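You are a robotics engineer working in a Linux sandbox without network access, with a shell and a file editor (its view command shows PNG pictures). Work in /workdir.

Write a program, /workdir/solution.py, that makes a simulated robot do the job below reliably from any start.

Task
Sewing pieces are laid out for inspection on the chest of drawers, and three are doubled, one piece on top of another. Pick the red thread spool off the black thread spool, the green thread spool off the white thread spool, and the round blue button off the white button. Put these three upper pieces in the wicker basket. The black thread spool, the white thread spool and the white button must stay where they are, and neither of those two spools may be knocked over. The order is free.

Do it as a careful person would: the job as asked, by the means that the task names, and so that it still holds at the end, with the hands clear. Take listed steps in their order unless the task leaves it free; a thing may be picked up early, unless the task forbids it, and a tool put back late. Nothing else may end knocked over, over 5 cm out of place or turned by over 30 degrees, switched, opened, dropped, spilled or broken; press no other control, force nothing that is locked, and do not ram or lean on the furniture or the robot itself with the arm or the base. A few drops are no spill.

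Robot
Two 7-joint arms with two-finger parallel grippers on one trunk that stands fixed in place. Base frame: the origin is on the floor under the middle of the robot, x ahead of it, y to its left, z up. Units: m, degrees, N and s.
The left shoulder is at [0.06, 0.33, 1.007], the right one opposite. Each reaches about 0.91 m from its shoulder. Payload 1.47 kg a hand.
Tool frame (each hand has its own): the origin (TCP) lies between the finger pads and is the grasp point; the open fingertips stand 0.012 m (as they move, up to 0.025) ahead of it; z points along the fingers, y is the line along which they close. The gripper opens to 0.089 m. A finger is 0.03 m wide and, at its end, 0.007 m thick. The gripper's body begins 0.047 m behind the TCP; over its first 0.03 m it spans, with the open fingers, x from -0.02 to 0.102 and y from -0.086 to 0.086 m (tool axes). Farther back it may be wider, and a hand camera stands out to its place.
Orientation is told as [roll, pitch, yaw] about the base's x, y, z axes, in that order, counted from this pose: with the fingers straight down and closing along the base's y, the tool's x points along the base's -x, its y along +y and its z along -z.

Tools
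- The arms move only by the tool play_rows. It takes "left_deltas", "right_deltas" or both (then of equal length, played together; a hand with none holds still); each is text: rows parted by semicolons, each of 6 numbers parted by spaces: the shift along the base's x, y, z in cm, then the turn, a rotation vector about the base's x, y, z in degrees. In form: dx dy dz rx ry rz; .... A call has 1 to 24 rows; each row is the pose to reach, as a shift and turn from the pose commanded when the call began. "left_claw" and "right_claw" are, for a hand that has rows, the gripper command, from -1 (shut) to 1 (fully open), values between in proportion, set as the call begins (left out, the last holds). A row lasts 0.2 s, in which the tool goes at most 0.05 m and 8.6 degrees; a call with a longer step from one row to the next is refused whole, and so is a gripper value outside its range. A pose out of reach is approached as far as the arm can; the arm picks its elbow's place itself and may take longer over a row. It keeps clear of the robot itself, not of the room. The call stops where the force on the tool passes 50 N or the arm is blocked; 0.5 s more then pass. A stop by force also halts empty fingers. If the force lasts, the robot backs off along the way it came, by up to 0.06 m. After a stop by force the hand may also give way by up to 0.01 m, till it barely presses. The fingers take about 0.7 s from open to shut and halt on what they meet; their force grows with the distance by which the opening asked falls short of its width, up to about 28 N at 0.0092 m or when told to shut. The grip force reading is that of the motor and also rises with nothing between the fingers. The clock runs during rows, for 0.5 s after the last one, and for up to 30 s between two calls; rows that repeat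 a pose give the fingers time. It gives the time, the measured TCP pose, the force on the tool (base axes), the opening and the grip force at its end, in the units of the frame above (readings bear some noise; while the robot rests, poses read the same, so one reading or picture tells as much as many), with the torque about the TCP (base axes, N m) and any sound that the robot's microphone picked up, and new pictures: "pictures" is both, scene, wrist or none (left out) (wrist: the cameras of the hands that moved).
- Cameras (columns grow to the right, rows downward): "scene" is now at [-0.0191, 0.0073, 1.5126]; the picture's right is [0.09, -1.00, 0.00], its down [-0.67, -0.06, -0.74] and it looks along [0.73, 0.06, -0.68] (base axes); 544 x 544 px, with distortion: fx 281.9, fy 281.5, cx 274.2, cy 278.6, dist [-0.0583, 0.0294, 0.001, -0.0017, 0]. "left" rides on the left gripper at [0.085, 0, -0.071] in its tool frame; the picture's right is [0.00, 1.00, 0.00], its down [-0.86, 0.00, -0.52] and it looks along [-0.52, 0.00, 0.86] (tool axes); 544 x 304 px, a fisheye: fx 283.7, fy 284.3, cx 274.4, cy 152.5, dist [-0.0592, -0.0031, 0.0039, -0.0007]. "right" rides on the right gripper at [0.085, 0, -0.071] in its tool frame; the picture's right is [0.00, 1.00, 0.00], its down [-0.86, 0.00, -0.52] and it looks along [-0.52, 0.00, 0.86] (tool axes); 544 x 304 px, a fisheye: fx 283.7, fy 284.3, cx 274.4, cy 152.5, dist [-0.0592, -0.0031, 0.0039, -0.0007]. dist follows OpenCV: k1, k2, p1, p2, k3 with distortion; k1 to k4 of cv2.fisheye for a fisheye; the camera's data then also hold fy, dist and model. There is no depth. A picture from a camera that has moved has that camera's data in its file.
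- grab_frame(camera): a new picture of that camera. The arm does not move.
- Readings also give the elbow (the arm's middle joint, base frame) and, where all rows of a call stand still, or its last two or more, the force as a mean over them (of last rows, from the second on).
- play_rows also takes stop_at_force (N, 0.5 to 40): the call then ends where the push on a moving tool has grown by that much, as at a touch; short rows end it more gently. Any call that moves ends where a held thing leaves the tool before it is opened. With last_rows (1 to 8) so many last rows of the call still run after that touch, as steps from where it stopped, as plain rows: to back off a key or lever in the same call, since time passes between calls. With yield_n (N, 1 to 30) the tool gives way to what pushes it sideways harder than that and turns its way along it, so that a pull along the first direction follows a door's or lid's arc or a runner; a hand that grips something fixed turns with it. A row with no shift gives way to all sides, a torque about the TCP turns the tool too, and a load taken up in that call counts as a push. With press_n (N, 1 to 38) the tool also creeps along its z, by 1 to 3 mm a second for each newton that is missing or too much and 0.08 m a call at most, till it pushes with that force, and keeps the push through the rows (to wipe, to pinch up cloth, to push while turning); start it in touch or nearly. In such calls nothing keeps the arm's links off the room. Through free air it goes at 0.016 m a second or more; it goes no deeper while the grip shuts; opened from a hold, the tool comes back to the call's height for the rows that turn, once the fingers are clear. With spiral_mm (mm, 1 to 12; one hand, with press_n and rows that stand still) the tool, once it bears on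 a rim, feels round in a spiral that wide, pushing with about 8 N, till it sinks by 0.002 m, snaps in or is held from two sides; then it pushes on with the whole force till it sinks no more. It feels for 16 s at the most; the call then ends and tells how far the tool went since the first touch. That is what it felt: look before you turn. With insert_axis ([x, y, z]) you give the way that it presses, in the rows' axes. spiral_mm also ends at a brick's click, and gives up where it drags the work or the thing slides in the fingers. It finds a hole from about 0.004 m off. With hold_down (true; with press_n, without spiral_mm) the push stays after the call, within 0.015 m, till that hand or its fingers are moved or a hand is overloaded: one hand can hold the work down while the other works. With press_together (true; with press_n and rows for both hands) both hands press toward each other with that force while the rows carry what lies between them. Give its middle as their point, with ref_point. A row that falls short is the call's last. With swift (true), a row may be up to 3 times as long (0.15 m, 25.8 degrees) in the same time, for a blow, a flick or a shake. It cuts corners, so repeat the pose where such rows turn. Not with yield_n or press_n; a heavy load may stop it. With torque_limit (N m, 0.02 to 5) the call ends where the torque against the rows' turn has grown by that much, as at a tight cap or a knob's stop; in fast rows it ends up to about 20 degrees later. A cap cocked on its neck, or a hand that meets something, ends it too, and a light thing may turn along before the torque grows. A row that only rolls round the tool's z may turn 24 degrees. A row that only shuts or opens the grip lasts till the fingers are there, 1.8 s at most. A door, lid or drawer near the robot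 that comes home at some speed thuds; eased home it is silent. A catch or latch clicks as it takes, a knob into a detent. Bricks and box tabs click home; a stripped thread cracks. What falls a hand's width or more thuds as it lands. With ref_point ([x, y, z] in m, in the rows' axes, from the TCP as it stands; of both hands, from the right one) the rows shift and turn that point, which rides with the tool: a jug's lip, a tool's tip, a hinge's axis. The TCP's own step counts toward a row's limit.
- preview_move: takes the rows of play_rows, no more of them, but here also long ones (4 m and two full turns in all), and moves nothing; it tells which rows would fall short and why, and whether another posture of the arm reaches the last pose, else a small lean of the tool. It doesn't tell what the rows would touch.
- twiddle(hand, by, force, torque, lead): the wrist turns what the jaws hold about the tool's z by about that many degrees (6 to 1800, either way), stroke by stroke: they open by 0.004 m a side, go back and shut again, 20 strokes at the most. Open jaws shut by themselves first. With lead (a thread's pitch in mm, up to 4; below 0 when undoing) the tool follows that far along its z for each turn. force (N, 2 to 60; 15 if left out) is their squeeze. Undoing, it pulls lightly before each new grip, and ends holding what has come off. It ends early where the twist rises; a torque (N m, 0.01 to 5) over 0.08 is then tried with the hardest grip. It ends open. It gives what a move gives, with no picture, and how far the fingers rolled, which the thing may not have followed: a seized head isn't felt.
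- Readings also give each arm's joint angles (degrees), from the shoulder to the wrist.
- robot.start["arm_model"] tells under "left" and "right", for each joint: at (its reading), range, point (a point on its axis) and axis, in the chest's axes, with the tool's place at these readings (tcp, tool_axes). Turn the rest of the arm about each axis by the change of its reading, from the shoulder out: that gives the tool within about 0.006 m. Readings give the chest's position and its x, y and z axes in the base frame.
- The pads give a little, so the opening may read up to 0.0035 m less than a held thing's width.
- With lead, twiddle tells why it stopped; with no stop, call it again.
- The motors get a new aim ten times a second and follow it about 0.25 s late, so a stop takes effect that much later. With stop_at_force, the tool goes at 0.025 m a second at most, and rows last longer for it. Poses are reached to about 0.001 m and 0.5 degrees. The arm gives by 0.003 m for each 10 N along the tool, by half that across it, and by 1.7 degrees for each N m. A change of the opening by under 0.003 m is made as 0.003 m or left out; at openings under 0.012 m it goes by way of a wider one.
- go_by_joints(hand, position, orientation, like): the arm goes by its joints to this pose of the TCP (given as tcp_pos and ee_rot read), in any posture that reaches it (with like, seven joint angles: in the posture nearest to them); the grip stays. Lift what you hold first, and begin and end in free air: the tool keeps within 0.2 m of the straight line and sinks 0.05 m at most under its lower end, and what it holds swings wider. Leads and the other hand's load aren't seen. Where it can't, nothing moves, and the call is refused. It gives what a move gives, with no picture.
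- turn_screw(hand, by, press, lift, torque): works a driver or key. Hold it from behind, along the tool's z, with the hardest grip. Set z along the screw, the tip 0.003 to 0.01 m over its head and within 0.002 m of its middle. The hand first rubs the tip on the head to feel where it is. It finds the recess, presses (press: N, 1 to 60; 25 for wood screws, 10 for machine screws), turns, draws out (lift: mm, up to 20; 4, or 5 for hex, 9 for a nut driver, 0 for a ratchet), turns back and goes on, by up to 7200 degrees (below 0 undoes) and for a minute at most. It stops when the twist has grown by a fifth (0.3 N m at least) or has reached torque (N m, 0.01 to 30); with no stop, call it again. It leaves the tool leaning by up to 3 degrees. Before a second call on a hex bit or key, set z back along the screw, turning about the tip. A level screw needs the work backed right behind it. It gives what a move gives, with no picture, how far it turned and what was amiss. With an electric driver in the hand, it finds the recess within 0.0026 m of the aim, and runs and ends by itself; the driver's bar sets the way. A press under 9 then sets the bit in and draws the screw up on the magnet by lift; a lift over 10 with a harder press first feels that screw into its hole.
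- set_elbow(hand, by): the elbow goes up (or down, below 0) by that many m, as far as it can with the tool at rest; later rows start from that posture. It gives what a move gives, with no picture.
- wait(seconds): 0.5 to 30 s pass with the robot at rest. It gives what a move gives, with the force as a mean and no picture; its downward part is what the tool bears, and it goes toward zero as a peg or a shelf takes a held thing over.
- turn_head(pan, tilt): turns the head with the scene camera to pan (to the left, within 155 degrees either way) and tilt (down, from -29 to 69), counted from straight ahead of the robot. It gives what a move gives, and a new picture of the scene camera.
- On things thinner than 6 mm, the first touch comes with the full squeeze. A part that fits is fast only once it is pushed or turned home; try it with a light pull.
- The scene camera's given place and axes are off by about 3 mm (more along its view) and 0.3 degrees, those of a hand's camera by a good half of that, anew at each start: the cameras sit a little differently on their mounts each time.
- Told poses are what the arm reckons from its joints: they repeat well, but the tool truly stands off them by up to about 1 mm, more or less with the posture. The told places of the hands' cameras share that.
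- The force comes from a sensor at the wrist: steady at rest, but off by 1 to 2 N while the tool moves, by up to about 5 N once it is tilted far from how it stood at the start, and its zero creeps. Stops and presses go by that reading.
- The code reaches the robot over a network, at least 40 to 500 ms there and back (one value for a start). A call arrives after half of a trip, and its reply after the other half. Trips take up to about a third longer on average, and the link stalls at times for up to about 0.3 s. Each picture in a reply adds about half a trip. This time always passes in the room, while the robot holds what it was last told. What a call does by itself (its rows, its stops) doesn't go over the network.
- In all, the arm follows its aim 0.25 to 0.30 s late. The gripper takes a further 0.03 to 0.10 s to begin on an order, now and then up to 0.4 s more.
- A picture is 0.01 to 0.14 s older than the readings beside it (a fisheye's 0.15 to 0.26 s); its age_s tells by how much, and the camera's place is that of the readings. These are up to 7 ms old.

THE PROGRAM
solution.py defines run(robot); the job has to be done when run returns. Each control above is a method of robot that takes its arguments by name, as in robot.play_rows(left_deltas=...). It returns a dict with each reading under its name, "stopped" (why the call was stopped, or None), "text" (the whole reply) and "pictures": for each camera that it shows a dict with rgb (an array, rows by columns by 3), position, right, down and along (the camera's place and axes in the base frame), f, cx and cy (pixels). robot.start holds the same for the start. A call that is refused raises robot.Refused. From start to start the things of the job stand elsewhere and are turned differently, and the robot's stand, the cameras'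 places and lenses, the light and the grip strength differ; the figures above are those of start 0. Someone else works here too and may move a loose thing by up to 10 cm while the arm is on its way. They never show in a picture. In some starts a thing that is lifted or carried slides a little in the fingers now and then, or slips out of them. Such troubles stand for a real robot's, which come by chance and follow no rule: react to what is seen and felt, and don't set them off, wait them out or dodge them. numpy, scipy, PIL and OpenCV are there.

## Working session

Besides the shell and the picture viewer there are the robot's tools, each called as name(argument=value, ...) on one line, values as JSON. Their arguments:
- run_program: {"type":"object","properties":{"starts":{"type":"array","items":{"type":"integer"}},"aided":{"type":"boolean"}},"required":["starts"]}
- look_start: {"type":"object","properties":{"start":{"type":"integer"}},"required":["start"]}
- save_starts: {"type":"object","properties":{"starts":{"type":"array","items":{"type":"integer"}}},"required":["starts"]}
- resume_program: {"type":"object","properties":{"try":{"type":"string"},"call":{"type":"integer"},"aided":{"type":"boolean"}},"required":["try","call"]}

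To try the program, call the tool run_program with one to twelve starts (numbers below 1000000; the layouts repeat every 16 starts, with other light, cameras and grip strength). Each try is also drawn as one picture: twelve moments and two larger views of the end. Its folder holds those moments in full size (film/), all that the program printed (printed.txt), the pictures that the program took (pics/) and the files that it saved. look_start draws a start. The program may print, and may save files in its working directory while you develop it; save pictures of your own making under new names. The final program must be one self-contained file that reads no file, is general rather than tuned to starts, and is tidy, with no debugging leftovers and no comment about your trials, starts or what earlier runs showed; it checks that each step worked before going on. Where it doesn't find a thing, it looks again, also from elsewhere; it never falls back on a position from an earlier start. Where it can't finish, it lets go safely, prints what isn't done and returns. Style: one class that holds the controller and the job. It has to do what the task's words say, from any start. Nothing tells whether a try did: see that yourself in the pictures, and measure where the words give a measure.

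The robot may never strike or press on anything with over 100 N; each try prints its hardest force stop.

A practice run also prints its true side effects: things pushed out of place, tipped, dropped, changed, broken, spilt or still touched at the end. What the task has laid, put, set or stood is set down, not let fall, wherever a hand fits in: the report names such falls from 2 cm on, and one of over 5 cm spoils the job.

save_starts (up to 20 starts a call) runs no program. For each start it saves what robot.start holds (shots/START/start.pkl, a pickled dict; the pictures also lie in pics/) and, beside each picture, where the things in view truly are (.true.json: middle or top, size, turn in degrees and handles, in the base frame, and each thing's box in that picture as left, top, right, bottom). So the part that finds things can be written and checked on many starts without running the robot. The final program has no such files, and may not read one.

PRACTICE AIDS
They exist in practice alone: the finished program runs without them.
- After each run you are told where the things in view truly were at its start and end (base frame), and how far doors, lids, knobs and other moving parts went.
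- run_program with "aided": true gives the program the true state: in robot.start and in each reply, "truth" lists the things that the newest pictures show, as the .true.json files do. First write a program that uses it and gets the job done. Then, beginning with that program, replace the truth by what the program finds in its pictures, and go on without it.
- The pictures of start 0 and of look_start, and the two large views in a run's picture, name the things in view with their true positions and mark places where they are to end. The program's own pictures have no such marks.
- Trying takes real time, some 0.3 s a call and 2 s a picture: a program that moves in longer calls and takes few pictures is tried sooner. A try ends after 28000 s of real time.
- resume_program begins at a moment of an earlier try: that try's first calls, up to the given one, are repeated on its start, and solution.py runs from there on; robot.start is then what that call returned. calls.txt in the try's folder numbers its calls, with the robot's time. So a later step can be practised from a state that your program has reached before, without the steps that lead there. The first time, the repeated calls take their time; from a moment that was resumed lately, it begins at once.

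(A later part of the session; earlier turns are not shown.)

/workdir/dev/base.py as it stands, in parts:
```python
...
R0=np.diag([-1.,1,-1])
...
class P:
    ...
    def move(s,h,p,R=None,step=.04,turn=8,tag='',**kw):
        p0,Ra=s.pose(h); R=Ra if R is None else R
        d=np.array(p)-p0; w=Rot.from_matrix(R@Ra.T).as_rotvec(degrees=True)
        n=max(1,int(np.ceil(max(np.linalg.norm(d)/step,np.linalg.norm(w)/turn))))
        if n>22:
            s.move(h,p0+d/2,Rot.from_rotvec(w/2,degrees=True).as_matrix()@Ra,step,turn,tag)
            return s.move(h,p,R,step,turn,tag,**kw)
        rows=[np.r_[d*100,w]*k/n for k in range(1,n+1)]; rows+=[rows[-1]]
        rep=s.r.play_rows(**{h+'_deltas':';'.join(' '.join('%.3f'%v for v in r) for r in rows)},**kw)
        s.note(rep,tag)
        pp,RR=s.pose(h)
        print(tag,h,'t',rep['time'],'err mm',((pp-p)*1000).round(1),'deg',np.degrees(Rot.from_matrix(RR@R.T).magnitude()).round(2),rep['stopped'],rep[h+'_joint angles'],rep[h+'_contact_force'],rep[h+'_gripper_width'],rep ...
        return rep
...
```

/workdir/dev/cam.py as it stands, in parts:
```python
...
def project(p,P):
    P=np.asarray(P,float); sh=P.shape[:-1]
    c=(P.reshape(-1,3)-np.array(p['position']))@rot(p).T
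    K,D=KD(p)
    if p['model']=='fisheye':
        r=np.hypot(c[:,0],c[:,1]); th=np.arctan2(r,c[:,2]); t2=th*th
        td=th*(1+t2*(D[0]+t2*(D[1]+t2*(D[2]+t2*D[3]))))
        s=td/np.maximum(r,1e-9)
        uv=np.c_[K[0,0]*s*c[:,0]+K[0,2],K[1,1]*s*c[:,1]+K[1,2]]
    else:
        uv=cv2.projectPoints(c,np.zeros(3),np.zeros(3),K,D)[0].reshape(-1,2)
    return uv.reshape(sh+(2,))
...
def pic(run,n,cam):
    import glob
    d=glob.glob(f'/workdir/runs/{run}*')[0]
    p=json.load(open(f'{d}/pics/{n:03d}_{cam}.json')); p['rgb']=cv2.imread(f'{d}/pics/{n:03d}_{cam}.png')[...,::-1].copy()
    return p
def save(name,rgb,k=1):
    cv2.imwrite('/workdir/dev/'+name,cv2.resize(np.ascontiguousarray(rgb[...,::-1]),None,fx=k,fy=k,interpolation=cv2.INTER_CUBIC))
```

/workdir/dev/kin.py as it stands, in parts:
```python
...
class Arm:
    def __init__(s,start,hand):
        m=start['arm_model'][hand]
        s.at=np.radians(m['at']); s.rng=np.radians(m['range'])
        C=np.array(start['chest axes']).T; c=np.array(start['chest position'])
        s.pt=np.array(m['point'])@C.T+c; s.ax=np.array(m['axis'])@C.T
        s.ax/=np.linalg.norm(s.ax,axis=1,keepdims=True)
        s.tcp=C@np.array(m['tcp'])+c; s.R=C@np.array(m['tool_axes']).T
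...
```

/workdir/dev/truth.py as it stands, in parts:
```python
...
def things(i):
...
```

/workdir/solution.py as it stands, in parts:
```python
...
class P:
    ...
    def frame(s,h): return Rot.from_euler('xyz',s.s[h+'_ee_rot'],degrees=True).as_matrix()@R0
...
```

```bash
cd /workdir/dev; cat > job.py <<'E'
"""Lifts the upper piece off three doubled sewing pieces and sets each down in the wicker basket.

A hand's pose is (x, y, z, heading, tilt): its fingers lean from straight down by `tilt` degrees
toward `heading`, they close level, and the hand's camera rides on the far, upper side.
"""
import itertools

import cv2
import numpy as np
from scipy.optimize import minimize
from scipy.spatial.transform import Rotation

# The furniture and the things of the job (m).
TOP = 0.95
CHEST_X, CHEST_Y = (0.46, 0.94), (-0.60, 0.40)
SHELF_FRONT, SHELF_UNDERSIDE = 0.70, 1.385
SPOOL_RADIUS, SPOOL_HEIGHT = 0.014, 0.043
BUTTON_RADIUS, BUTTON_HEIGHT = 0.011, 0.0035
BASKET_RIM, BASKET_BASE = (0.130, 0.090), (0.110, 0.070)
RIM_LEVEL, PEG_LEVEL = TOP + 0.080, TOP + 0.018
NAMES = {"red": "red thread spool", "green": "green thread spool", "blue": "blue button"}

# The robot.
FULL_OPENING = 0.0888
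FINGER_HALF_WIDTH = 0.015
WRIST_LENGTH, WRIST_OFFSET, ARM_LENGTH = 0.247, 0.076, 0.640
FINGERS_DOWN = np.diag([-1.0, 1.0, -1.0])
PARK = {"left": (0.46, 0.33, 1.22, -35, 68), "right": (0.46, -0.37, 1.22, 32, 68)}
TRAVEL_LEVEL = RIM_LEVEL + 0.058

ROUNDS = 12


class SewingJob:
    def __init__(self, robot):
        self.robot = robot
        self.state = robot.start
        chest = np.array(robot.start["chest position"])
        self.shoulders = {hand: chest + robot.start["arm_model"][hand]["point"][0] for hand in PARK}
        self.cast = {}
        self.views = []
        self.basket = None
        self.places = {}
        self.lower = {}
        self.load = None

    # ------------------------------------------------------------------ the job

    def run(self):
        self.unfold()
        todo = list(NAMES)
        for _ in range(ROUNDS):
            try:
                if self.load is None:
                    todo = self.survey()
                    found = [colour for colour in todo if colour in self.places]
                    if not found:
                        break
                    self.pick(found[0])
                self.put_in_basket()
            except (RuntimeError, self.robot.Refused) as setback:
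                print(f"Setback: {setback}")
                self.withdraw()
        for colour in todo:
            print(f"Not done: the {NAMES[colour]} is not seen in the basket.")

    def survey(self):
        """Finds the basket and the three pieces; returns the pieces that are not in the basket."""
        self.move_hands(PARK, opening=FULL_OPENING, pictures="both")
        self.find_basket(self.views[-3:])
        if self.basket is None:
            raise RuntimeError("the basket is not found")
        self.places = {}
        for viewpoint in [None] + self.viewpoints():
            if viewpoint:
                self.look_from(*viewpoint)
            for colour in NAMES.keys() - self.places.keys():
                place = self.locate(colour)
                if place is not None:
                    self.places[colour] = place
            if len(self.places) == len(NAMES):
                break
        print("survey", self.state["time"], self.basket.round(3), {k: v.round(4) for k, v in self.places.items()})
        return [colour for colour in NAMES if colour not in self.places or not self.in_basket(self.places[colour])]

    def viewpoints(self):
        """Hand poses for looking into the basket and over the rest of the chest."""
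        heading = self.bearing("left", self.basket)
        poses = []
        for turn in (0, 35, -35):
            over = np.array([*self.basket[:2], RIM_LEVEL + 0.10, heading + turn, 45])
            poses.append(("left", self.shifted(over, back=0.08)))
        return poses

    def look_from(self, hand, pose):
        self.move(hand, pose, pictures="wrist")

    def pick(self, colour):
        piece = self.piece_at(colour, self.places[colour])
        hand, grasp = self.plan_grasp(piece)
        print("pick", colour, hand, grasp.round(3))
        other = "right" if hand == "left" else "left"
        self.move(other, PARK[other])
        self.move(hand, self.hover(grasp), opening=piece["opening"], pictures="wrist")
        grasp = self.aim(piece, grasp, self.views[-1], 0.018)
        self.move(hand, self.shifted(grasp, up=0.02 if colour == "blue" else 0), step=0.02, pictures="wrist")
        grasp = self.aim(piece, grasp, self.views[-1], 0.008)
        if colour == "blue":
            self.feel_button_height(hand, piece, grasp)
        else:
            self.move(hand, grasp, step=0.005)
        self.views = []
        self.grip(hand, piece["width"] - 0.012)
        self.load = dict(piece, hand=hand, grasp=grasp)
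        self.check_load()
        if piece["stacked"]:
            self.lower[colour] = piece["face"] - [0, 0, piece["height"]]
        self.move(hand, self.shifted(grasp, up=0.015), step=0.005)
        self.move(hand, self.hover(grasp), step=0.02, pictures="wrist")
        self.views = []
        self.check_load()

    def feel_button_height(self, hand, piece, grasp):
        """Touches the chest astride the button and rises so that only the blue one lies between the pads."""
        expected = TOP + self.finger_depth(grasp[4], piece["opening"])
        self.move(hand, self.at_level(grasp, expected + 0.010), step=0.01)
        if not self.touch_down(hand, expected - 0.005, 2.5):
            raise RuntimeError("the fingers did not reach the chest")
        touched = self.pose(hand)[2]
        print("touch", round(touched - expected, 4))
        if abs(touched - expected) > 0.002:
            raise RuntimeError("the fingers met something beside the button")
        level = grasp[2] + touched - expected + 0.0002
        for _ in range(3):
            self.move(hand, self.at_level(grasp, level))
            if abs(self.pose(hand)[2] - level) < 0.0003:
                break

    def put_in_basket(self):
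        load, hand = self.load, self.load["hand"]
        for _ in range(4):
            planned_for = self.basket
            drop = self.plan_drop(hand, load, load["grasp"][4])[1]
            self.move(hand, self.at_level(drop, TRAVEL_LEVEL), step=0.03, pictures="both")
            self.check_load()
            self.find_basket(self.views[-2:])
            if np.abs(self.basket_outline(planned_for) - self.basket_outline(self.basket)).max() < 0.012:
                break
        else:
            raise RuntimeError("the basket is not where it was seen")
        print("drop", drop.round(3), self.basket.round(3))
        self.views = []
        if self.touch_down(hand, drop[2] + 0.012, 3.0, step=0.005) and self.pose(hand)[2] > drop[2] + 0.02:
            raise RuntimeError("the hand met something on the way into the basket")
        touched = self.touch_down(hand, drop[2] - 0.012, 1.5)
        print("set down", touched, round(self.pose(hand)[2] - drop[2], 4))
        self.check_load()
        self.grip(hand, load["width"] + 0.014)
        self.load = None
        self.move(hand, self.at_level(drop, TRAVEL_LEVEL), step=0.02, pictures="wrist")

    def check_load(self):
        load = self.load
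        if abs(self.state[load["hand"] + "_gripper_width"] - load["width"] + 0.001) > 0.0045:
            self.load = None
            self.views = []
            raise RuntimeError(f"the {NAMES[load['colour']]} is not between the fingers")

    def withdraw(self):
        """Brings low hands up to where they pass over everything."""
        for hand in PARK:
            pose = self.pose(hand)
            if pose[2] < TRAVEL_LEVEL - 0.005:
                self.play({hand: self.at_level(pose, TRAVEL_LEVEL)}, step=0.02)
        if self.load:
            try:
                self.check_load()
            except RuntimeError as setback:
                print(f"Setback: {setback}")
        self.views = []

    # ------------------------------------------------------------------ planning

    def piece_at(self, colour, place):
        """Describes the piece at this place: its upper face, its size and the opening to take it with."""
        if colour == "blue":
            radius, height, stacked, opening = BUTTON_RADIUS, BUTTON_HEIGHT, colour not in self.lower, 0.034
        else:
            radius, height, stacked, opening = SPOOL_RADIUS, SPOOL_HEIGHT, place[2] > TOP + SPOOL_HEIGHT, 0.050
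        face = np.array([*place[:2], TOP + height * (2 if stacked else 1)])
        return dict(colour=colour, face=face, radius=radius, height=height, width=2 * radius,
                    stacked=stacked, opening=opening)

    def grasp_pose(self, piece, heading, tilt):
        pose = np.array([*piece["face"], heading, tilt])
        if piece["colour"] != "blue":
            return self.shifted(pose, up=-0.005)
        sin, cos = np.sin(np.radians(tilt)), np.cos(np.radians(tilt))
        ahead = self.finger_reach(piece["width"])
        edge = piece["face"][2] - piece["height"] + 0.0009
        to_corner = np.clip((edge - TOP - 0.0005) / max(sin, 1e-6), 0.005, FINGER_HALF_WIDTH)
        corner = max(edge - to_corner * sin, TOP + 0.0005)
        pose[2] = corner + self.finger_depth(tilt, piece["width"])
        return self.shifted(pose, back=ahead * sin - (FINGER_HALF_WIDTH - to_corner) * cos)

    def hover(self, grasp):
        return self.shifted(self.at_level(grasp, TRAVEL_LEVEL), back=0.03 if grasp[4] > 25 else 0)

    def plan_grasp(self, piece):
        """The hand and pose that take the piece with the most room and can also bring it into the basket."""
        obstacles = self.obstacles(without=piece["colour"])
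        tilts, liked = (range(0, 21, 4), 4) if piece["colour"] == "blue" else (range(20, 56, 5), 35)
        best = None
        for hand in PARK:
            options = []
            for turn, tilt in itertools.product(range(-45, 46, 15), tilts):
                grasp = self.grasp_pose(piece, self.bearing(hand, piece["face"]) + turn, tilt)
                spare = min(self.spare_reach(hand, pose) for pose in (self.shifted(grasp, up=0.015), self.hover(grasp)))
                if spare > 0:
                    room = self.room(grasp, piece["opening"], obstacles)
                    options.append((self.cost(room, spare, turn) + abs(tilt - liked) / 10, grasp))
            if options:
                cost, grasp = min(options, key=lambda option: option[0])
                cost += self.plan_drop(hand, piece, grasp[4])[0] + (2 if hand == "right" else 0)
                print("   ", hand, round(cost, 2), grasp.round(3))
                if best is None or cost < best[0]:
                    best = cost, hand, grasp
        if best is None or not np.isfinite(best[0]):
            raise RuntimeError(f"no hand can bring the {NAMES[piece['colour']]} to the basket")
        return best[1:]

    def plan_drop(self, hand, piece, grasp_tilt):
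        """The cost and the pose of the best place to set the piece down in the basket."""
        obstacles = self.obstacles(without=piece["colour"])
        best = np.inf, None
        for along, across in itertools.product((-0.06, -0.03, 0, 0.03, 0.06), (-0.025, 0, 0.025)):
            spot = self.from_basket(self.basket, np.array([along, across]))
            for turn, tilt in itertools.product((-30, -15, 0, 15, 30), range(10, 51, 5)):
                lean = np.radians(grasp_tilt - tilt)
                hang = 0 if piece["colour"] == "blue" else (SPOOL_HEIGHT - 0.005) * np.cos(lean) + SPOOL_RADIUS * abs(np.sin(lean))
                level = PEG_LEVEL + max(hang, self.finger_depth(tilt, piece["width"]))
                pose = np.array([*spot, level, self.bearing(hand, spot) + turn, tilt])
                pose = self.shifted(pose, back=-SPOOL_HEIGHT * np.sin(lean) if hang else 0.01)
                spare = self.spare_reach(hand, self.at_level(pose, TRAVEL_LEVEL))
                cost = self.cost(1, spare, turn) + (np.degrees(lean) / (15 if hang else 25)) ** 2 + np.hypot(along / 0.1, across / 0.05)
                if spare > 0 and cost < best[0]:
                    room = min(self.room(pose, piece["width"] + 0.014, obstacles),
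                               self.room(self.at_level(pose, TRAVEL_LEVEL), piece["width"], obstacles))
                    cost += self.cost(room, 1, 0)
                    if cost < best[0]:
                        best = cost, pose
        return best

    @staticmethod
    def cost(room, spare, turn):
        if room < 0.003:
            return np.inf
        return (max(0.025 - room, 0) / 0.006) ** 2 + (max(0.025 - spare, 0) / 0.015) ** 2 + (turn / 30) ** 2

    def obstacles(self, without):
        """Points on the basket's walls, the spools and the shelf."""
        points = [self.basket_outline(self.basket, share, inset)
                  for share in np.linspace(0.3, 1, 8) for inset in (0, 0.012)]
        tops = [place + [0, 0, SPOOL_HEIGHT / 2] for colour, place in self.places.items() if colour not in (without, "blue")]
        tops += [face for colour, face in self.lower.items() if colour != "blue"]
        angles = np.linspace(0, 2 * np.pi, 12, endpoint=False)
        for top in tops:
            for level in np.arange(top[2], TOP, -0.01):
                points.append(np.c_[top[0] + 0.016 * np.cos(angles), top[1] + 0.016 * np.sin(angles), np.full(12, level)])
        points.append(np.array([[x, y, SHELF_UNDERSIDE] for x in (SHELF_FRONT, SHELF_FRONT + 0.04)
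                                for y in np.arange(*CHEST_Y, 0.02)]))
        return np.vstack(points)

    def room(self, pose, opening, obstacles):
        """The least distance between the hand, as a set of boxes in its tool frame, and the obstacles."""
        half = opening / 2
        boxes = np.array([
            [(-0.015, half, -0.005), (0.015, half + 0.009, self.finger_reach(opening))],  # fingertip
            [(-0.018, half, -0.035), (0.018, half + 0.022, -0.005)],  # finger root
            [(-0.020, 0, -0.090), (0.020, 0.055 + 0.7 * half, -0.035)],  # linkage
            [(-0.038, 0, -0.160), (0.038, 0.054, -0.062)],  # body
            [(-0.060, 0, -0.125), (-0.030, 0.020, -0.078)],  # box on its back
            [(0.030, 0, -0.125), (0.110, 0.020, -0.047)],  # camera
            [(-0.045, 0, -0.290), (0.045, 0.060, -0.150)],  # wrist
            [(-0.120, 0, -0.295), (0, 0.070, -0.200)],  # end of the forearm
            [(-0.015, 0, -0.035), (0.015, half, 0.020)],  # between the fingers
        ])
        local = (obstacles - pose[:3]) @ self.tool_axes(pose)
        local[:, 1] = np.abs(local[:, 1])
        gaps = np.maximum(np.maximum(boxes[:, :1] - local, local - boxes[:, 1:]), 0)
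        return np.sqrt((gaps ** 2).sum(axis=2).min())

    def spare_reach(self, hand, pose):
        along = self.tool_axes(pose)[:, 2]
        arm = pose[:3] - WRIST_LENGTH * along - self.shoulders[hand]
        across = np.linalg.norm(np.cross(arm, along))
        return ARM_LENGTH - np.hypot(arm @ along, across - WRIST_OFFSET)

    def bearing(self, hand, point):
        x, y = point[:2] - self.shoulders[hand][:2]
        return np.degrees(np.arctan2(y, x))

    @staticmethod
    def finger_reach(opening):
        """How far the fingertips stand ahead of the TCP: they swing on 5 cm links."""
        return np.sqrt(0.05 ** 2 - (opening / 2 - 0.01) ** 2) - 0.0249

    def finger_depth(self, tilt, opening):
        """How far the fingers' lowest corner lies under the TCP."""
        tilt = np.radians(tilt)
        return self.finger_reach(opening) * np.cos(tilt) + FINGER_HALF_WIDTH * np.sin(tilt)

    @staticmethod
    def shifted(pose, back=0.0, up=0.0):
        heading = np.radians(pose[3])
        return pose + [-back * np.cos(heading), -back * np.sin(heading), up, 0, 0]

    @staticmethod
    def at_level(pose, level):
        return np.array([*pose[:2], level, *pose[3:]])

    @staticmethod
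    def tool_axes(pose):
        heading, tilt = np.radians(pose[3:])
        ahead, up = np.array([np.cos(heading), np.sin(heading), 0]), np.array([0, 0, 1.0])
        x, z = ahead * np.cos(tilt) + up * np.sin(tilt), ahead * np.sin(tilt) - up * np.cos(tilt)
        return np.column_stack([x, [ahead[1], -ahead[0], 0], z])

    # ------------------------------------------------------------------ seeing

    def develop(self, camera, picture):
        """Adds log colour ratios to a picture, balanced by the colour that this camera gives the chest top."""
        logs = np.log(cv2.GaussianBlur(picture["rgb"].astype(np.float32), (0, 0), 0.7) + 6)
        red, blue = logs[..., 0] - logs[..., 1], logs[..., 2] - logs[..., 1]
        if camera not in self.cast:
            grid = np.array(list(itertools.product(np.arange(*CHEST_X, 0.01), np.arange(*CHEST_Y, 0.01), [TOP])))
            pixels = self.project(picture, grid)
            a, b = self.sample(red, pixels), self.sample(blue, pixels)
            wood = (a > 0.35) & (a + b > 0.15)
            self.cast[camera] = (np.median(a[wood]) - 0.59, np.median(b[wood]) + 0.24) if wood.sum() > 200 else (0, 0)
        return dict(picture, camera=camera, logs=logs, red=red - self.cast[camera][0], blue=blue - self.cast[camera][1])

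    @staticmethod
    def lens(view):
        matrix = np.array([[view["f"], 0, view["cx"]], [0, view["fy"], view["cy"]], [0, 0, 1.0]])
        return matrix, np.array(view["dist"], float), np.array([view["right"], view["down"], view["along"]], float)

    def project(self, view, points):
        matrix, distortion, axes = self.lens(view)
        local = (np.reshape(points, (-1, 1, 3)) - view["position"]) @ axes.T
        local[..., 2] = np.maximum(local[..., 2], 1e-3)
        model = cv2.fisheye if view["model"] == "fisheye" else cv2
        pixels = model.projectPoints(local, np.zeros(3), np.zeros(3), matrix, distortion)[0]
        return pixels.reshape(np.shape(points)[:-1] + (2,))

    def ray(self, view, pixel):
        matrix, distortion, axes = self.lens(view)
        model = cv2.fisheye if view["model"] == "fisheye" else cv2
        direction = np.append(model.undistortPoints(np.array([[pixel]], float), matrix, distortion), 1) @ axes
        return direction / np.linalg.norm(direction)

    @staticmethod
    def sample(image, pixels):
        pixels = np.atleast_3d(pixels.T).T if pixels.ndim == 3 else pixels[None]
        values = cv2.remap(image, pixels.astype(np.float32), None, cv2.INTER_LINEAR)
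        return values if len(values) > 1 else values[0]

    @staticmethod
    def colour_mask(view, colour):
        red, blue = view["red"], view["blue"]
        if colour == "red":
            return red > 0.95
        if colour == "green":
            return (red < -0.12) & (blue < -0.25)
        return (blue - red > 0.25) & (blue > 0.12)

    def sightings(self, view, colour):
        """The patches of a colour in a view, as (camera position, direction, solid angle)."""
        mask = self.colour_mask(view, colour).astype(np.uint8)
        mask = cv2.morphologyEx(mask, cv2.MORPH_CLOSE, np.ones((3, 3), np.uint8))
        _, _, stats, centres = cv2.connectedComponentsWithStats(mask)
        return [(np.array(view["position"]), self.ray(view, centre), area / view["f"] ** 2)
                for area, centre in zip(stats[1:, cv2.CC_STAT_AREA], centres[1:]) if area >= 8]

    @staticmethod
    def meeting_point(sightings):
        projectors = [np.eye(3) - np.outer(direction, direction) for _, direction, _ in sightings]
        return np.linalg.solve(sum(projectors), sum(p @ s[0] for p, s in zip(projectors, sightings)))

    def locate(self, colour):
        """Where patches of the piece's colour and size in two or more views meet over the chest, or None."""
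        if colour == "blue":
            levels, largest, wanted = (TOP - 0.006, PEG_LEVEL + 0.02), 650e-6, 170e-6
        else:
            levels, largest, wanted = (TOP + 0.009, TOP + 2 * SPOOL_HEIGHT), 1500e-6, 330e-6
        seen = [self.sightings(view, colour) for view in self.views]

        def match(point, sighting):
            origin, direction, angle = sighting
            distance = (point - origin) @ direction
            miss, area = np.linalg.norm(point - origin - distance * direction), angle * distance ** 2
            return (miss, area) if miss < 0.008 + 0.005 * distance and wanted / 4 < area < largest else None

        best = 0, None
        for first, second in itertools.combinations(seen, 2):
            for pair in itertools.product(first, second):
                if abs(pair[0][1] @ pair[1][1]) > np.cos(np.radians(12)):
                    continue
                point = self.meeting_point(pair)
                if not (self.over_chest(point) and all(match(point, sighting) for sighting in pair)):
                    continue
                support = [sighting for view in seen for sighting in view if match(point, sighting)]
                misses, areas = np.array([match(point, sighting) for sighting in support]).T
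                point = self.meeting_point(support)
                score = np.sum(1 - misses / 0.02)
                if levels[0] < point[2] < levels[1] and areas.max() > wanted and score > best[0]:
                    best = score, point
        return best[1]

    @staticmethod
    def over_chest(point):
        return CHEST_X[0] < point[0] < CHEST_X[1] and CHEST_Y[0] < point[1] < CHEST_Y[1]

    def find_disc(self, view, guess, radius, span):
        """The centre of the best level circle of this radius near the guess, and the share of it that is an edge."""
        cell = 0.0005
        reach = int((span + radius + 0.003) / cell)
        steps = np.arange(-reach, reach + 1) * cell
        grid = guess + np.dstack([*np.meshgrid(steps, steps, indexing="ij"), np.zeros((len(steps),) * 2)])
        patch = cv2.remap(view["logs"], self.project(view, grid).astype(np.float32), None, cv2.INTER_LINEAR,
                          borderMode=cv2.BORDER_REPLICATE)
        size = 2 * int(span / cell) + 1

        def window(distance, angle):
            row, column = (reach - size // 2 + np.round(distance / cell * np.array([np.cos(angle), np.sin(angle)]))).astype(int)
            return patch[row:row + size, column:column + size]

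        steps_out = np.array([np.linalg.norm(window(radius - 0.001, angle) - window(radius + 0.001, angle), axis=2)
                              for angle in np.linspace(0, 2 * np.pi, 48, endpoint=False)])
        score = np.tanh(steps_out / 0.6).mean(axis=0)
        index = np.array(np.unravel_index(score.argmax(), score.shape))
        return guess + [*(index - size // 2) * cell, 0], score.max()

    def aim(self, piece, grasp, view, span):
        """Measures the piece's upper face in a close view and returns the grasp moved onto it."""
        face, score = self.find_disc(view, piece["face"], piece["radius"], span)
        print("    aim", self.state["time"], face.round(4), round(float(score), 2))
        if score < 0.4:
            raise RuntimeError(f"the {NAMES[piece['colour']]} is not where it was seen")
        piece["face"] = face
        return self.grasp_pose(piece, *grasp[3:])

    @staticmethod
    def from_basket(basket, local):
        cos, sin = np.cos(np.radians(basket[2])), np.sin(np.radians(basket[2]))
        return basket[:2] + local @ np.array([[cos, sin], [-sin, cos]])

    def basket_outline(self, basket, share=1.0, inset=0.0):
        """Points round the basket's wall, at a share of its height."""
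        half = np.array(BASKET_BASE) + share * np.subtract(BASKET_RIM, BASKET_BASE) - inset
        angles = np.linspace(0, 2 * np.pi, 96, endpoint=False)
        circle = np.c_[np.cos(angles), np.sin(angles)]
        local = half * circle / (circle ** 10).sum(axis=1, keepdims=True) ** 0.1
        return np.c_[self.from_basket(basket, local), np.full(len(local), TOP + share * (RIM_LEVEL - TOP))]

    def in_basket(self, point):
        outline = self.basket_outline(self.basket, 0.5, 0.005)[:, :2].astype(np.float32)
        return point[2] < RIM_LEVEL - 0.005 and cv2.pointPolygonTest(outline, tuple(point[:2]), False) > 0

    @staticmethod
    def wicker(view):
        """+1 where a view shows rough, straw-coloured stuff, -1 where something else, 0 where it is too dark."""
        light = view["logs"].mean(axis=2)
        rough = cv2.GaussianBlur(np.abs(light - cv2.GaussianBlur(light, (0, 0), 2.5)), (0, 0), 3) > 0.035
        straw = cv2.GaussianBlur(view["blue"], (0, 0), 1.2) < -0.33
        straw &= (view["red"] > 0.05) & (view["red"] < 0.42)
        dark = (light < np.log(40)) & (view["red"] < 0.42)
        return np.where(straw & rough, 1.0, np.where(dark, 0.0, -1.0))

    def find_basket(self, views):
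        """Fits the basket's silhouette to the wicker in the views."""
        maps = [self.wicker(view) for view in views]
        sums = [np.pad(np.cumsum(wicker, axis=1), ((0, 0), (1, 0))) for wicker in maps]
        ...
E
python3 - <<'E'
import sys; sys.path.insert(0,'/workdir/dev')
import os; os.chdir('/workdir/dev')
from cam import *; from truth import *
from job import *
class R: pass
rows=[]
def mk(i):
    r=R(); r.start=load(i); return SewingJob(r)
def show(j,c,p):
    v=j.develop(c,p); w=j.wicker(v); im=np.zeros_like(p['rgb']); im[:]=p['rgb']//2; im[w>0]=(255,200,0); im[w==0]=(0,0,90)
    for k,col in (('red',(255,0,0)),('green',(0,255,0)),('blue',(0,150,255))): im[j.colour_mask(v,k)]=col
    return im
for s in (1,2):
    j=mk(s); log=pickle.load(open(f'../runs/005_start{s}/log.pkl','rb'))
    p=log[1][1]['pictures']; sc=log[2][1]['pictures']['scene']
    rows.append(np.hstack([show(j,'left',p['left']),show(j,'scene',sc)[120:424,100:444],show(j,'right',p['right'])]))
j=mk(0)
rows.append(np.hstack([show(j,'left',pic('002',10,'left')),show(j,'scene',pic('002',7,'scene'))[120:424,100:444],show(j,'left',pic('002',12,'left'))]))
save('a.png',np.vstack(rows))
E
```

```text
(no output)
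```

View /workdir/dev/a.png

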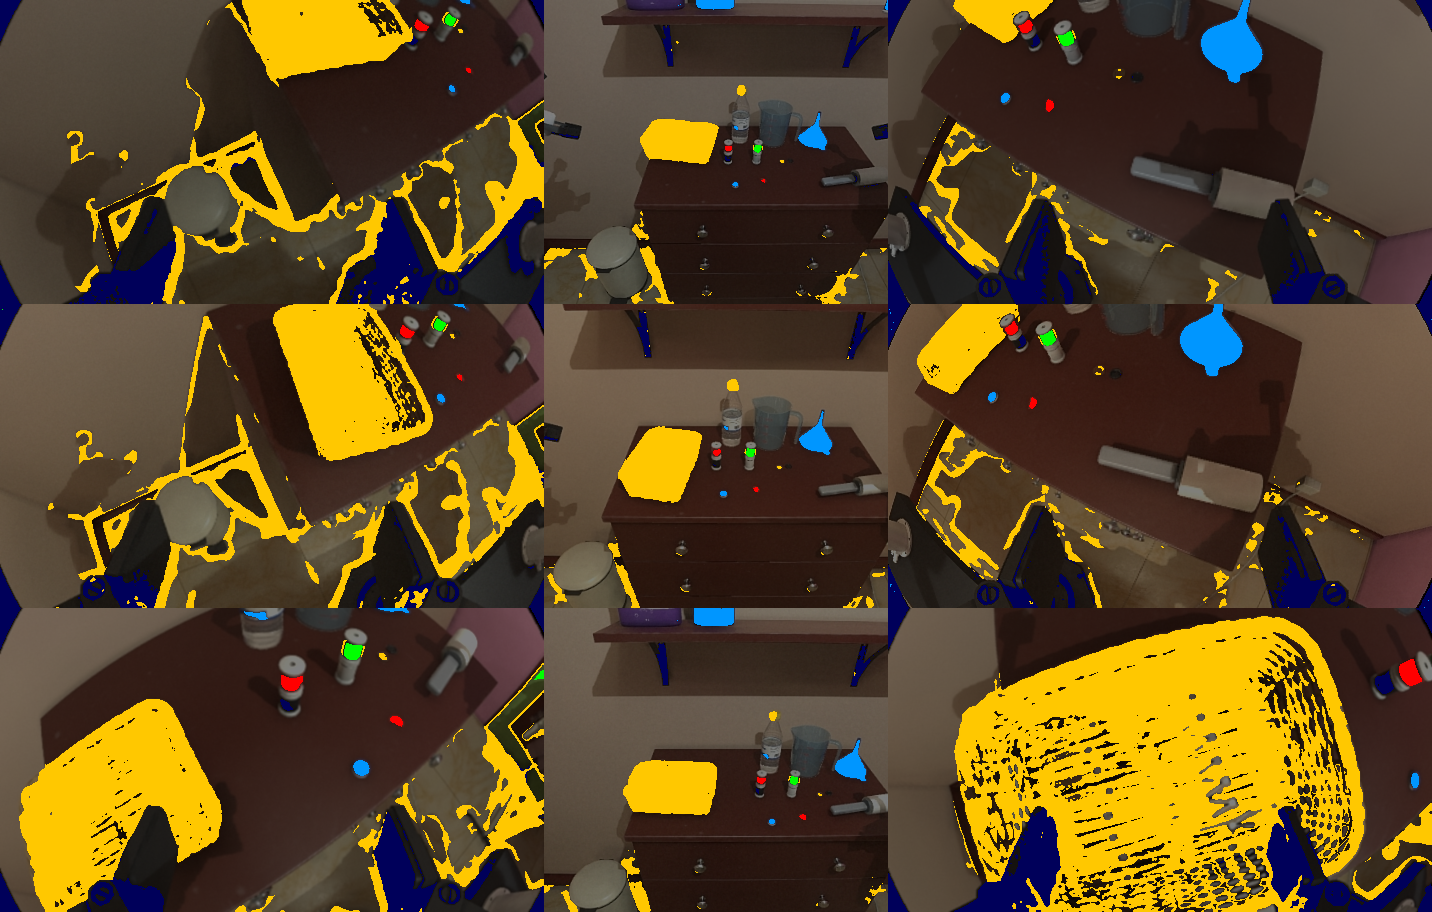

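```bash
cd /workdir/dev; python3 - <<'E'
s=open('job.py').read()
i=s.index('    @staticmethod\n    def wicker(view):')
s=s[:i]+'''    def wicker(self, view):
        """+1 where a view shows rough, straw-coloured stuff, -1 where something else, 0 behind the fingers."""
        light = view["logs"].mean(axis=2)
        rough = cv2.GaussianBlur(np.abs(light - cv2.GaussianBlur(light, (0, 0), 2.5)), (0, 0), 3) > 0.035
        straw = (cv2.GaussianBlur(view["blue"], (0, 0), 1.2) < -0.33) & (view["red"] > 0.05) & (view["red"] < 0.42)
        disc = cv2.getStructuringElement(cv2.MORPH_ELLIPSE, (9, 9))
        mask = cv2.morphologyEx((straw & rough).astype(np.uint8), cv2.MORPH_CLOSE, disc)
        signs = cv2.morphologyEx(mask, cv2.MORPH_OPEN, disc).astype(np.float32) * 2 - 1
        for corners in view["fingers"]:
            cv2.fillConvexPoly(signs, self.silhouette(view, corners), 0)
        return signs

    def silhouette(self, view, points):
        return cv2.convexHull(np.round(self.project(view, points)).astype(np.int32))

    def find_basket(self, views):
        """The basket's (x, y, turn) whose silhouette covers the wicker in the views best, or None."""
        maps = [self.wicker(view) for view in views]

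        def covered(basket):
            """The wicker's and the other things' area within the silhouette, in square metres."""
            shell = np.vstack([self.basket_outline(basket, share, inset)[::2]
                               for share, inset in ((0, 0), (0.92, 0), (1, 0.005))])
            areas = np.zeros(2)
            for view, signs in zip(views, maps):
                inside = np.zeros(signs.shape, np.uint8)
                cv2.fillConvexPoly(inside, self.silhouette(view, shell), 1)
                shown = signs[inside > 0]
                areas += np.array([np.count_nonzero(shown > 0), np.count_nonzero(shown < 0)]) * view["scale"]
            return areas

        def misfit(basket):
            wicker, other = covered(basket)
            return other - wicker

        seeds = [] if self.basket is None else [self.basket]
        for view, signs in zip(views, maps):
            _, _, stats, centres = cv2.connectedComponentsWithStats((signs > 0).astype(np.uint8))
            view["scale"] = ((view["position"][2] - RIM_LEVEL) / view["along"][2] / view["f"]) ** 2
            for centre in centres[1:][stats[1:, cv2.CC_STAT_AREA] > 800]:
                direction = self.ray(view, centre)
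                point = view["position"] + direction * (TOP + 0.05 - view["position"][2]) / direction[2]
                if self.over_chest(point):
                    seeds += [np.array([*point[:2], turn]) for turn in range(0, 180, 30)]
        fits = [minimize(misfit, seed, method="Nelder-Mead", options=dict(
            initial_simplex=seed + np.vstack([np.zeros(3), np.diag([0.02, 0.02, 12])]), maxfev=90))
            for seed in sorted(seeds, key=misfit)[:3]]
        if not fits:
            return None
        basket = min(fits, key=lambda fit: fit.fun).x
        wicker, other = covered(basket)
        print("    basket", basket.round(4), round(wicker, 4), round(other / (wicker + 1e-9), 3))
        return basket if wicker > 0.015 and other < 0.2 * wicker else None

    # ------------------------------------------------------------------ moving

    def measured_axes(self, hand):
        return Rotation.from_euler("xyz", self.state[hand + "_ee_rot"], degrees=True).as_matrix() @ FINGERS_DOWN

    def pose(self, hand):
        """The measured pose; the heading counts from the side through which the wrist can turn."""
        axes = self.measured_axes(hand)
        heading = np.arctan2(axes[0, 1], -axes[1, 1])
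        tilt = np.arctan2(axes[0, 2] * np.cos(heading) + axes[1, 2] * np.sin(heading), -axes[2, 2])
        least = -240 if hand == "left" else -120
        return np.array([*self.state[hand + "_tcp_pos"], (np.degrees(heading) - least) % 360 + least, np.degrees(tilt)])

    def note(self, reply):
        """Keeps a reply's readings and adds its pictures to the views."""
        self.state = reply
        for camera, picture in reply["pictures"].items():
            view = self.develop(camera, picture)
            view["fingers"] = []
            if camera in PARK:
                axes, tcp = self.measured_axes(camera), np.array(reply[camera + "_tcp_pos"])
                for box, side in itertools.product(self.hand_boxes(reply[camera + "_gripper_width"])[:3], (1, -1)):
                    corners = np.array(list(itertools.product(*box.T))) * [1, side, 1]
                    view["fingers"].append(tcp + corners @ axes.T)
            self.views.append(view)

    def play(self, goals, step=0.04, opening=None, pictures=None, touch=None):
        """Moves the hands straight to their goal poses; returns why they were stopped, or None."""
        while True:
            ways = {hand: np.array(goal) - self.pose(hand) for hand, goal in goals.items()}
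            needed = int(np.ceil(max(max(np.linalg.norm(way[:3]) / step, np.linalg.norm(way[3:]) / 7, 1)
                                     for way in ways.values())))
            count = min(needed, 22)
            arguments = {} if touch is None else {"stop_at_force": touch}
            for hand, way in ways.items():
                start, axes = self.pose(hand), self.measured_axes(hand)
                rows = []
                for share in np.arange(1, count + 1) / needed:
                    turn = Rotation.from_matrix(self.tool_axes(start + share * way) @ axes.T).as_rotvec(degrees=True)
                    rows.append(" ".join(f"{value:.3f}" for value in (*(100 * share * way[:3]), *turn)))
                arguments[hand + "_deltas"] = ";".join(rows + rows[-1:] * (2 if pictures else 1))
                if opening is not None:
                    arguments[hand + "_claw"] = self.claw(opening)
            if pictures and count == needed:
                arguments["pictures"] = pictures
            self.note(self.robot.play_rows(**arguments))
            stuck = all(np.linalg.norm(goals[hand][:3] - self.pose(hand)[:3]) > np.linalg.norm(way[:3]) - step
                        for hand, way in ways.items())
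            if self.state["stopped"] or count == needed or stuck:
                return self.state["stopped"]

    def move_hands(self, goals, **options):
        stopped = self.play(goals, **options)
        if stopped:
            raise RuntimeError(stopped)
        for hand, goal in goals.items():
            error = np.abs(self.pose(hand) - goal)
            if error[:3].max() > 0.004 or error[3:].max() > 3:
                raise RuntimeError(f"the {hand} hand did not get to where it was sent")

    def move(self, hand, goal, **options):
        self.move_hands({hand: goal}, **options)

    def touch_down(self, hand, level, force, step=0.0015):
        """Lowers the hand to a level at most; tells whether it was stopped before."""
        return self.play({hand: self.at_level(self.pose(hand), level)}, step=step, touch=force) is not None

    @staticmethod
    def claw(opening):
        return float(np.clip(2 * opening / FULL_OPENING - 1, -1, 1))

    def grip(self, hand, opening):
        rows = ";".join(["0 0 0 0 0 0"] * 4)
        self.note(self.robot.play_rows(**{hand + "_deltas": rows, hand + "_claw": self.claw(opening)}))

    def unfold(self):
        """Turns the head to the chest and takes the hands apart, halfway round to their working posture."""
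        self.move_hands({"left": (0.38, 0.30, 1.24, -100, 0), "right": (0.38, -0.34, 1.24, 100, 0)})
        self.robot.turn_head(pan=0, tilt=38)


def run(robot):
    SewingJob(robot).run()
'''
s=s.replace('''    def room(self, pose, opening, obstacles):
        """The least distance between the hand, as a set of boxes in its tool frame, and the obstacles."""
        half = opening / 2
        boxes = np.array([''','''    def hand_boxes(self, opening):
        """One half of the hand as boxes (least and greatest corner) in its tool frame."""
        half = opening / 2
        return np.array([''')
s=s.replace("[(-0.020, 0, -0.090), (0.020, 0.055 + 0.7 * half, -0.035)]","[(-0.020, 0, -0.080), (0.020, 0.055 + 0.7 * half, -0.035)]")
s=s.replace('''        ])
        local = (obstacles''','''        ])

    def room(self, pose, opening, obstacles):
        """The least distance between the hand and the obstacles."""
        boxes = self.hand_boxes(opening)
        local = (obstacles''')
s=s.replace('''        self.find_basket(self.views[-3:])
        if self.basket is None:''','''        self.basket = self.find_basket(self.views[-3:])
        if self.basket is None:''')
s=s.replace('''step=0.03, pictures="both")
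            self.check_load()
            self.find_basket(self.views[-2:])
            if np.abs(self.basket_outline(planned_for) - self.basket_outline(self.basket)).max() < 0.012:
                break''','''step=0.03, pictures="wrist")
            self.check_load()
            seen = self.find_basket(self.views[-1:])
            if seen is None:
                raise RuntimeError("the basket is not where it was seen")
            self.basket = seen
            change = seen - planned_for
            if np.hypot(*change[:2]) < 0.008 and abs((change[2] + 90) % 180 - 90) < 5:
                break''')
s=s.replace('''        pixels = np.atleast_3d(pixels.T).T if pixels.ndim == 3 else pixels[None]
        values = cv2.remap(image, pixels.astype(np.float32), None, cv2.INTER_LINEAR)
        return values if len(values) > 1 else values[0]''','''        return cv2.remap(image, pixels[None].astype(np.float32), None, cv2.INTER_LINEAR)[0]''')
open('job.py','w').write(s)
E
cat > harness.py <<'E'


import pickle as _pickle, traceback as _tb
class _Logged:
    def __init__(s, robot): s._r=robot; s.log=[('start',{},dict(robot.start))]; s.start=robot.start; s.Refused=robot.Refused
    def __getattr__(s,name):
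        f=getattr(s._r,name)
        def g(**kw):
            rep=f(**kw); s.log.append((name,kw,{k:v for k,v in rep.items()}))
            if rep.get('stopped') and 'changed by as much' not in rep['stopped']: print('  STOP call',len(s.log)-1,rep['stopped'])
            return rep
        return g
def run(robot):
    r=_Logged(robot)
    try: SewingJob(r).run()
    finally: _pickle.dump(r.log,open('log.pkl','wb'))
E
cat > t1.py <<'E'
from cam import *; from truth import *
from job import *
import time
class R: pass
def mk(i):
    r=R(); r.start=load(i); return SewingJob(r)
for s in (1,2):
    j=mk(s); log=pickle.load(open(f'../runs/005_start{s}/log.pkl','rb'))
    j.note(log[1][1]); j.note(log[2][1]); t=things(s)
    t0=time.time(); j.basket=j.find_basket(j.views); print(t['basket'],time.time()-t0)
    for c in NAMES:
        p=j.locate(c); j.places[c]=p; print(c,((p-t[c])*1000).round(1))
for n,c,g,r in ((13,'red',[.66,-.125,1.036],.014),(14,'red',[.66,-.125,1.036],.014),(15,'blue',[.54,-.145,.957],.011),(16,'blue',[.54,-.145,.957],.011),(14,'x',[.68,-.085,1.036],.014)):
    print(j.find_disc(j.develop('left',pic('002',n,'left')),np.array(g),r,.018))
log=pickle.load(open(f'../runs/002_start0/log.pkl','rb')); j=mk(0); j.note(j.robot.start)
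for tag,rep in log:
    if tag=='basket':
        j.views=[]; j.note(rep); j.find_basket([v for v in j.views if v['camera']=='left'])
import io,contextlib
for s in range(16):
    j=mk(s); t=things(s); j.basket=t['basket']; j.places={c:t[c] for c in NAMES}
    out=[]; t0=time.time()
    for c in NAMES:
        pc=j.piece_at(c,j.places[c])
        with contextlib.redirect_stdout(io.StringIO()): h,g=j.plan_grasp(pc)
        ob=j.obstacles(c); cost,d=j.plan_drop(h,pc,g[4])
        out.append('%s %s h%d t%d room %.0f sp %.0f -> h%d t%d room %.0f'%(c,h[0],g[3],g[4],1e3*j.room(g,pc['opening'],ob),1e3*j.spare_reach(h,j.hover(g)),d[3],d[4],1e3*j.room(d,pc['width']+.014,ob)))
        j.lower[c]=pc['face']-[0,0,pc['height']]; j.places[c]=np.r_[d[:2],.989]
    print(s,' | '.join(out),round(time.time()-t0,1))
E
python3 t1.py
```

```text
    basket [ 0.7646  0.1387 81.6265] 0.0416 0.056
[ 0.761  0.138 80.   ] 0.2030634880065918
red [ 0.3 -0.2 -3.3]
green [-0.9  0.1 -3.3]
blue [1.6 0.4 2.8]
    basket [  0.6595   0.1573 -11.4762] 0.0583 0.033
[6.57e-01 1.57e-01 1.69e+02] 0.20076251029968262
red [-0.6  0.8 -6.2]
green [-1.3  1.4 -6.2]
blue [-0.7  1.1  1.3]
(array([ 0.658 , -0.1295,  1.036 ]), np.float32(0.9818735))
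(array([ 0.656 , -0.1305,  1.036 ]), np.float32(0.9743677))
(array([ 0.5365, -0.1515,  0.957 ]), np.float32(0.7411718))
(array([ 0.539, -0.152,  0.957]), np.float32(0.88486195))
(array([ 0.6795, -0.067 ,  1.036 ]), np.float32(0.26951817))
    basket [ 0.6421  0.1331 86.7234] 0.0296 0.072
    basket [ 0.6428  0.1335 86.1026] 0.02 0.108
0 red l h-37 t35 room 42 sp 68 -> h-18 t25 room 22 | green r h9 t35 room 51 sp 198 -> h55 t45 room 8 | blue l h-45 t16 room 64 sp 33 -> h-4 t10 room 8 5.1
1 red l h15 t35 room 10 sp 37 -> h0 t25 room 23 | green l h-36 t35 room 50 sp 42 -> h-49 t35 room 6 | blue l h-36 t8 room 54 sp 28 -> h-13 t20 room 6 3.6
2 red r h73 t35 room 24 sp 48 -> h55 t30 room 11 | green l h-33 t35 room 49 sp 63 -> h-1 t10 room 13 | blue l h-33 t4 room 22 sp 29 -> h-16 t10 room 6 5.5
3 red l h-37 t35 room 42 sp 71 -> h11 t15 room 19 | green l h-43 t40 room 52 sp 30 -> h-3 t50 room 8 | blue l h-45 t12 room 60 sp 17 -> h-32 t10 room 9 5.0
4 red l h-31 t35 room 42 sp 38 -> h-19 t25 room 22 | green r h12 t35 room 52 sp 127 -> h44 t40 room 8 | blue l h-37 t20 room 34 sp 30 -> h-1 t10 room 8 5.2
5 red l h-14 t35 room 25 sp 90 -> h16 t15 room 21 | green l h-35 t35 room 49 sp 47 -> h1 t45 room 10 | blue l h-36 t8 room 56 sp 33 -> h-27 t10 room 8 5.2
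6 red l h-33 t35 room 42 sp 75 -> h18 t15 room 18 | green l h-39 t40 room 50 sp 40 -> h3 t20 room 10 | blue l h-40 t12 room 65 sp 27 -> h-25 t10 room 7 5.1
7 red l h-23 t30 room 21 sp 104 -> h-41 t10 room 18 | green l h-31 t35 room 48 sp 84 -> h-25 t15 room 12 | blue l h-30 t4 room 30 sp 48 -> h3 t10 room 8 5.4
8 red l h-27 t30 room 22 sp 84 -> h-47 t15 room 18 | green l h-34 t35 room 49 sp 58 -> h-18 t10 room 13 | blue l h-34 t4 room 32 sp 24 -> h0 t10 room 8 6.2
9 red l h-31 t35 room 42 sp 82 -> h-44 t20 room 25 | green l h-37 t35 room 50 sp 30 -> h-3 t15 room 11 | blue l h-38 t8 room 56 sp 17 -> h18 t15 room 7 5.5
10 red l h-41 t30 room 20 sp 85 -> h-45 t20 room 23 | green l h-33 t35 room 49 sp 67 -> h-3 t15 room 11 | blue l h-78 t0 room 22 sp 13 -> h17 t15 room 7 5.4
11 red l h-33 t35 room 42 sp 70 -> h-28 t25 room 23 | green l h-38 t40 room 50 sp 35 -> h20 t45 room 7 | blue l h-40 t12 room 65 sp 22 -> h-39 t10 room 10 5.0
12 red l h-38 t35 room 42 sp 85 -> h-46 t20 room 21 | green l h-44 t40 room 52 sp 43 -> h-19 t20 room 10 | blue l h-46 t12 room 59 sp 28 -> h0 t15 room 5 5.9
13 red l h-25 t30 room 22 sp 94 -> h-42 t15 room 17 | green l h-32 t35 room 48 sp 71 -> h-29 t15 room 12 | blue l h-32 t4 room 30 sp 36 -> h3 t15 room 7 5.8
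14 red l h-38 t35 room 42 sp 83 -> h-47 t25 room 10 | green l h-44 t40 room 52 sp 42 -> h-47 t45 room 8 | blue l h-46 t12 room 60 sp 27 -> h-2 t10 room 8 3.9
15 red l h-30 t35 room 38 sp 115 -> h-9 t20 room 23 | green l h-37 t35 room 50 sp 65 -> h-5 t10 room 9 | blue l h-38 t4 room 47 sp 30 -> h17 t10 room 8 4.1
```

```bash
cd /workdir/dev; python3 -c "
from cam import *
from base import *
from job import *
import itertools
log=pickle.load(open('../runs/004_start0/log.pkl','rb'))
out=[]
r=[r for t,r in log if t=='geo'][-1]
for r,h in ((r,'left'),(load(14),'left')):
    p=r['pictures']['scene']; pos=np.array(r[h+'_tcp_pos']); R=Rot.from_euler('xyz',r[h+'_ee_rot'],degrees=True).as_matrix()@R0
    sx=np.sign((p['position']-pos)@R[:,0])
    A,Z=np.meshgrid(np.arange(-.1,.1,.0003),np.arange(-.11,.04,.0003))
    uv=project(p,pos+A[...,None]*R[:,1]+Z[...,None]*R[:,2]+sx*.012*R[:,0]).astype(np.float32)
    im=cv2.remap(p['rgb'],uv[...,0],uv[...,1],cv2.INTER_CUBIC); im=(255*(im/255.)**.5).astype(np.uint8)
    for a in np.arange(-.09,.1,.01): im[::4,int((a+.1)/.0003)]=(0,255,0) if abs(a)>1e-6 else (255,0,0)
    for z in np.arange(-.1,.04,.01): im[int((z+.11)/.0003),::4]=(0,255,0) if abs(z)>1e-6 else (255,0,0)
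    out.append(im)
save('b.png',np.hstack(out))
"
```

```text
(no output)
```

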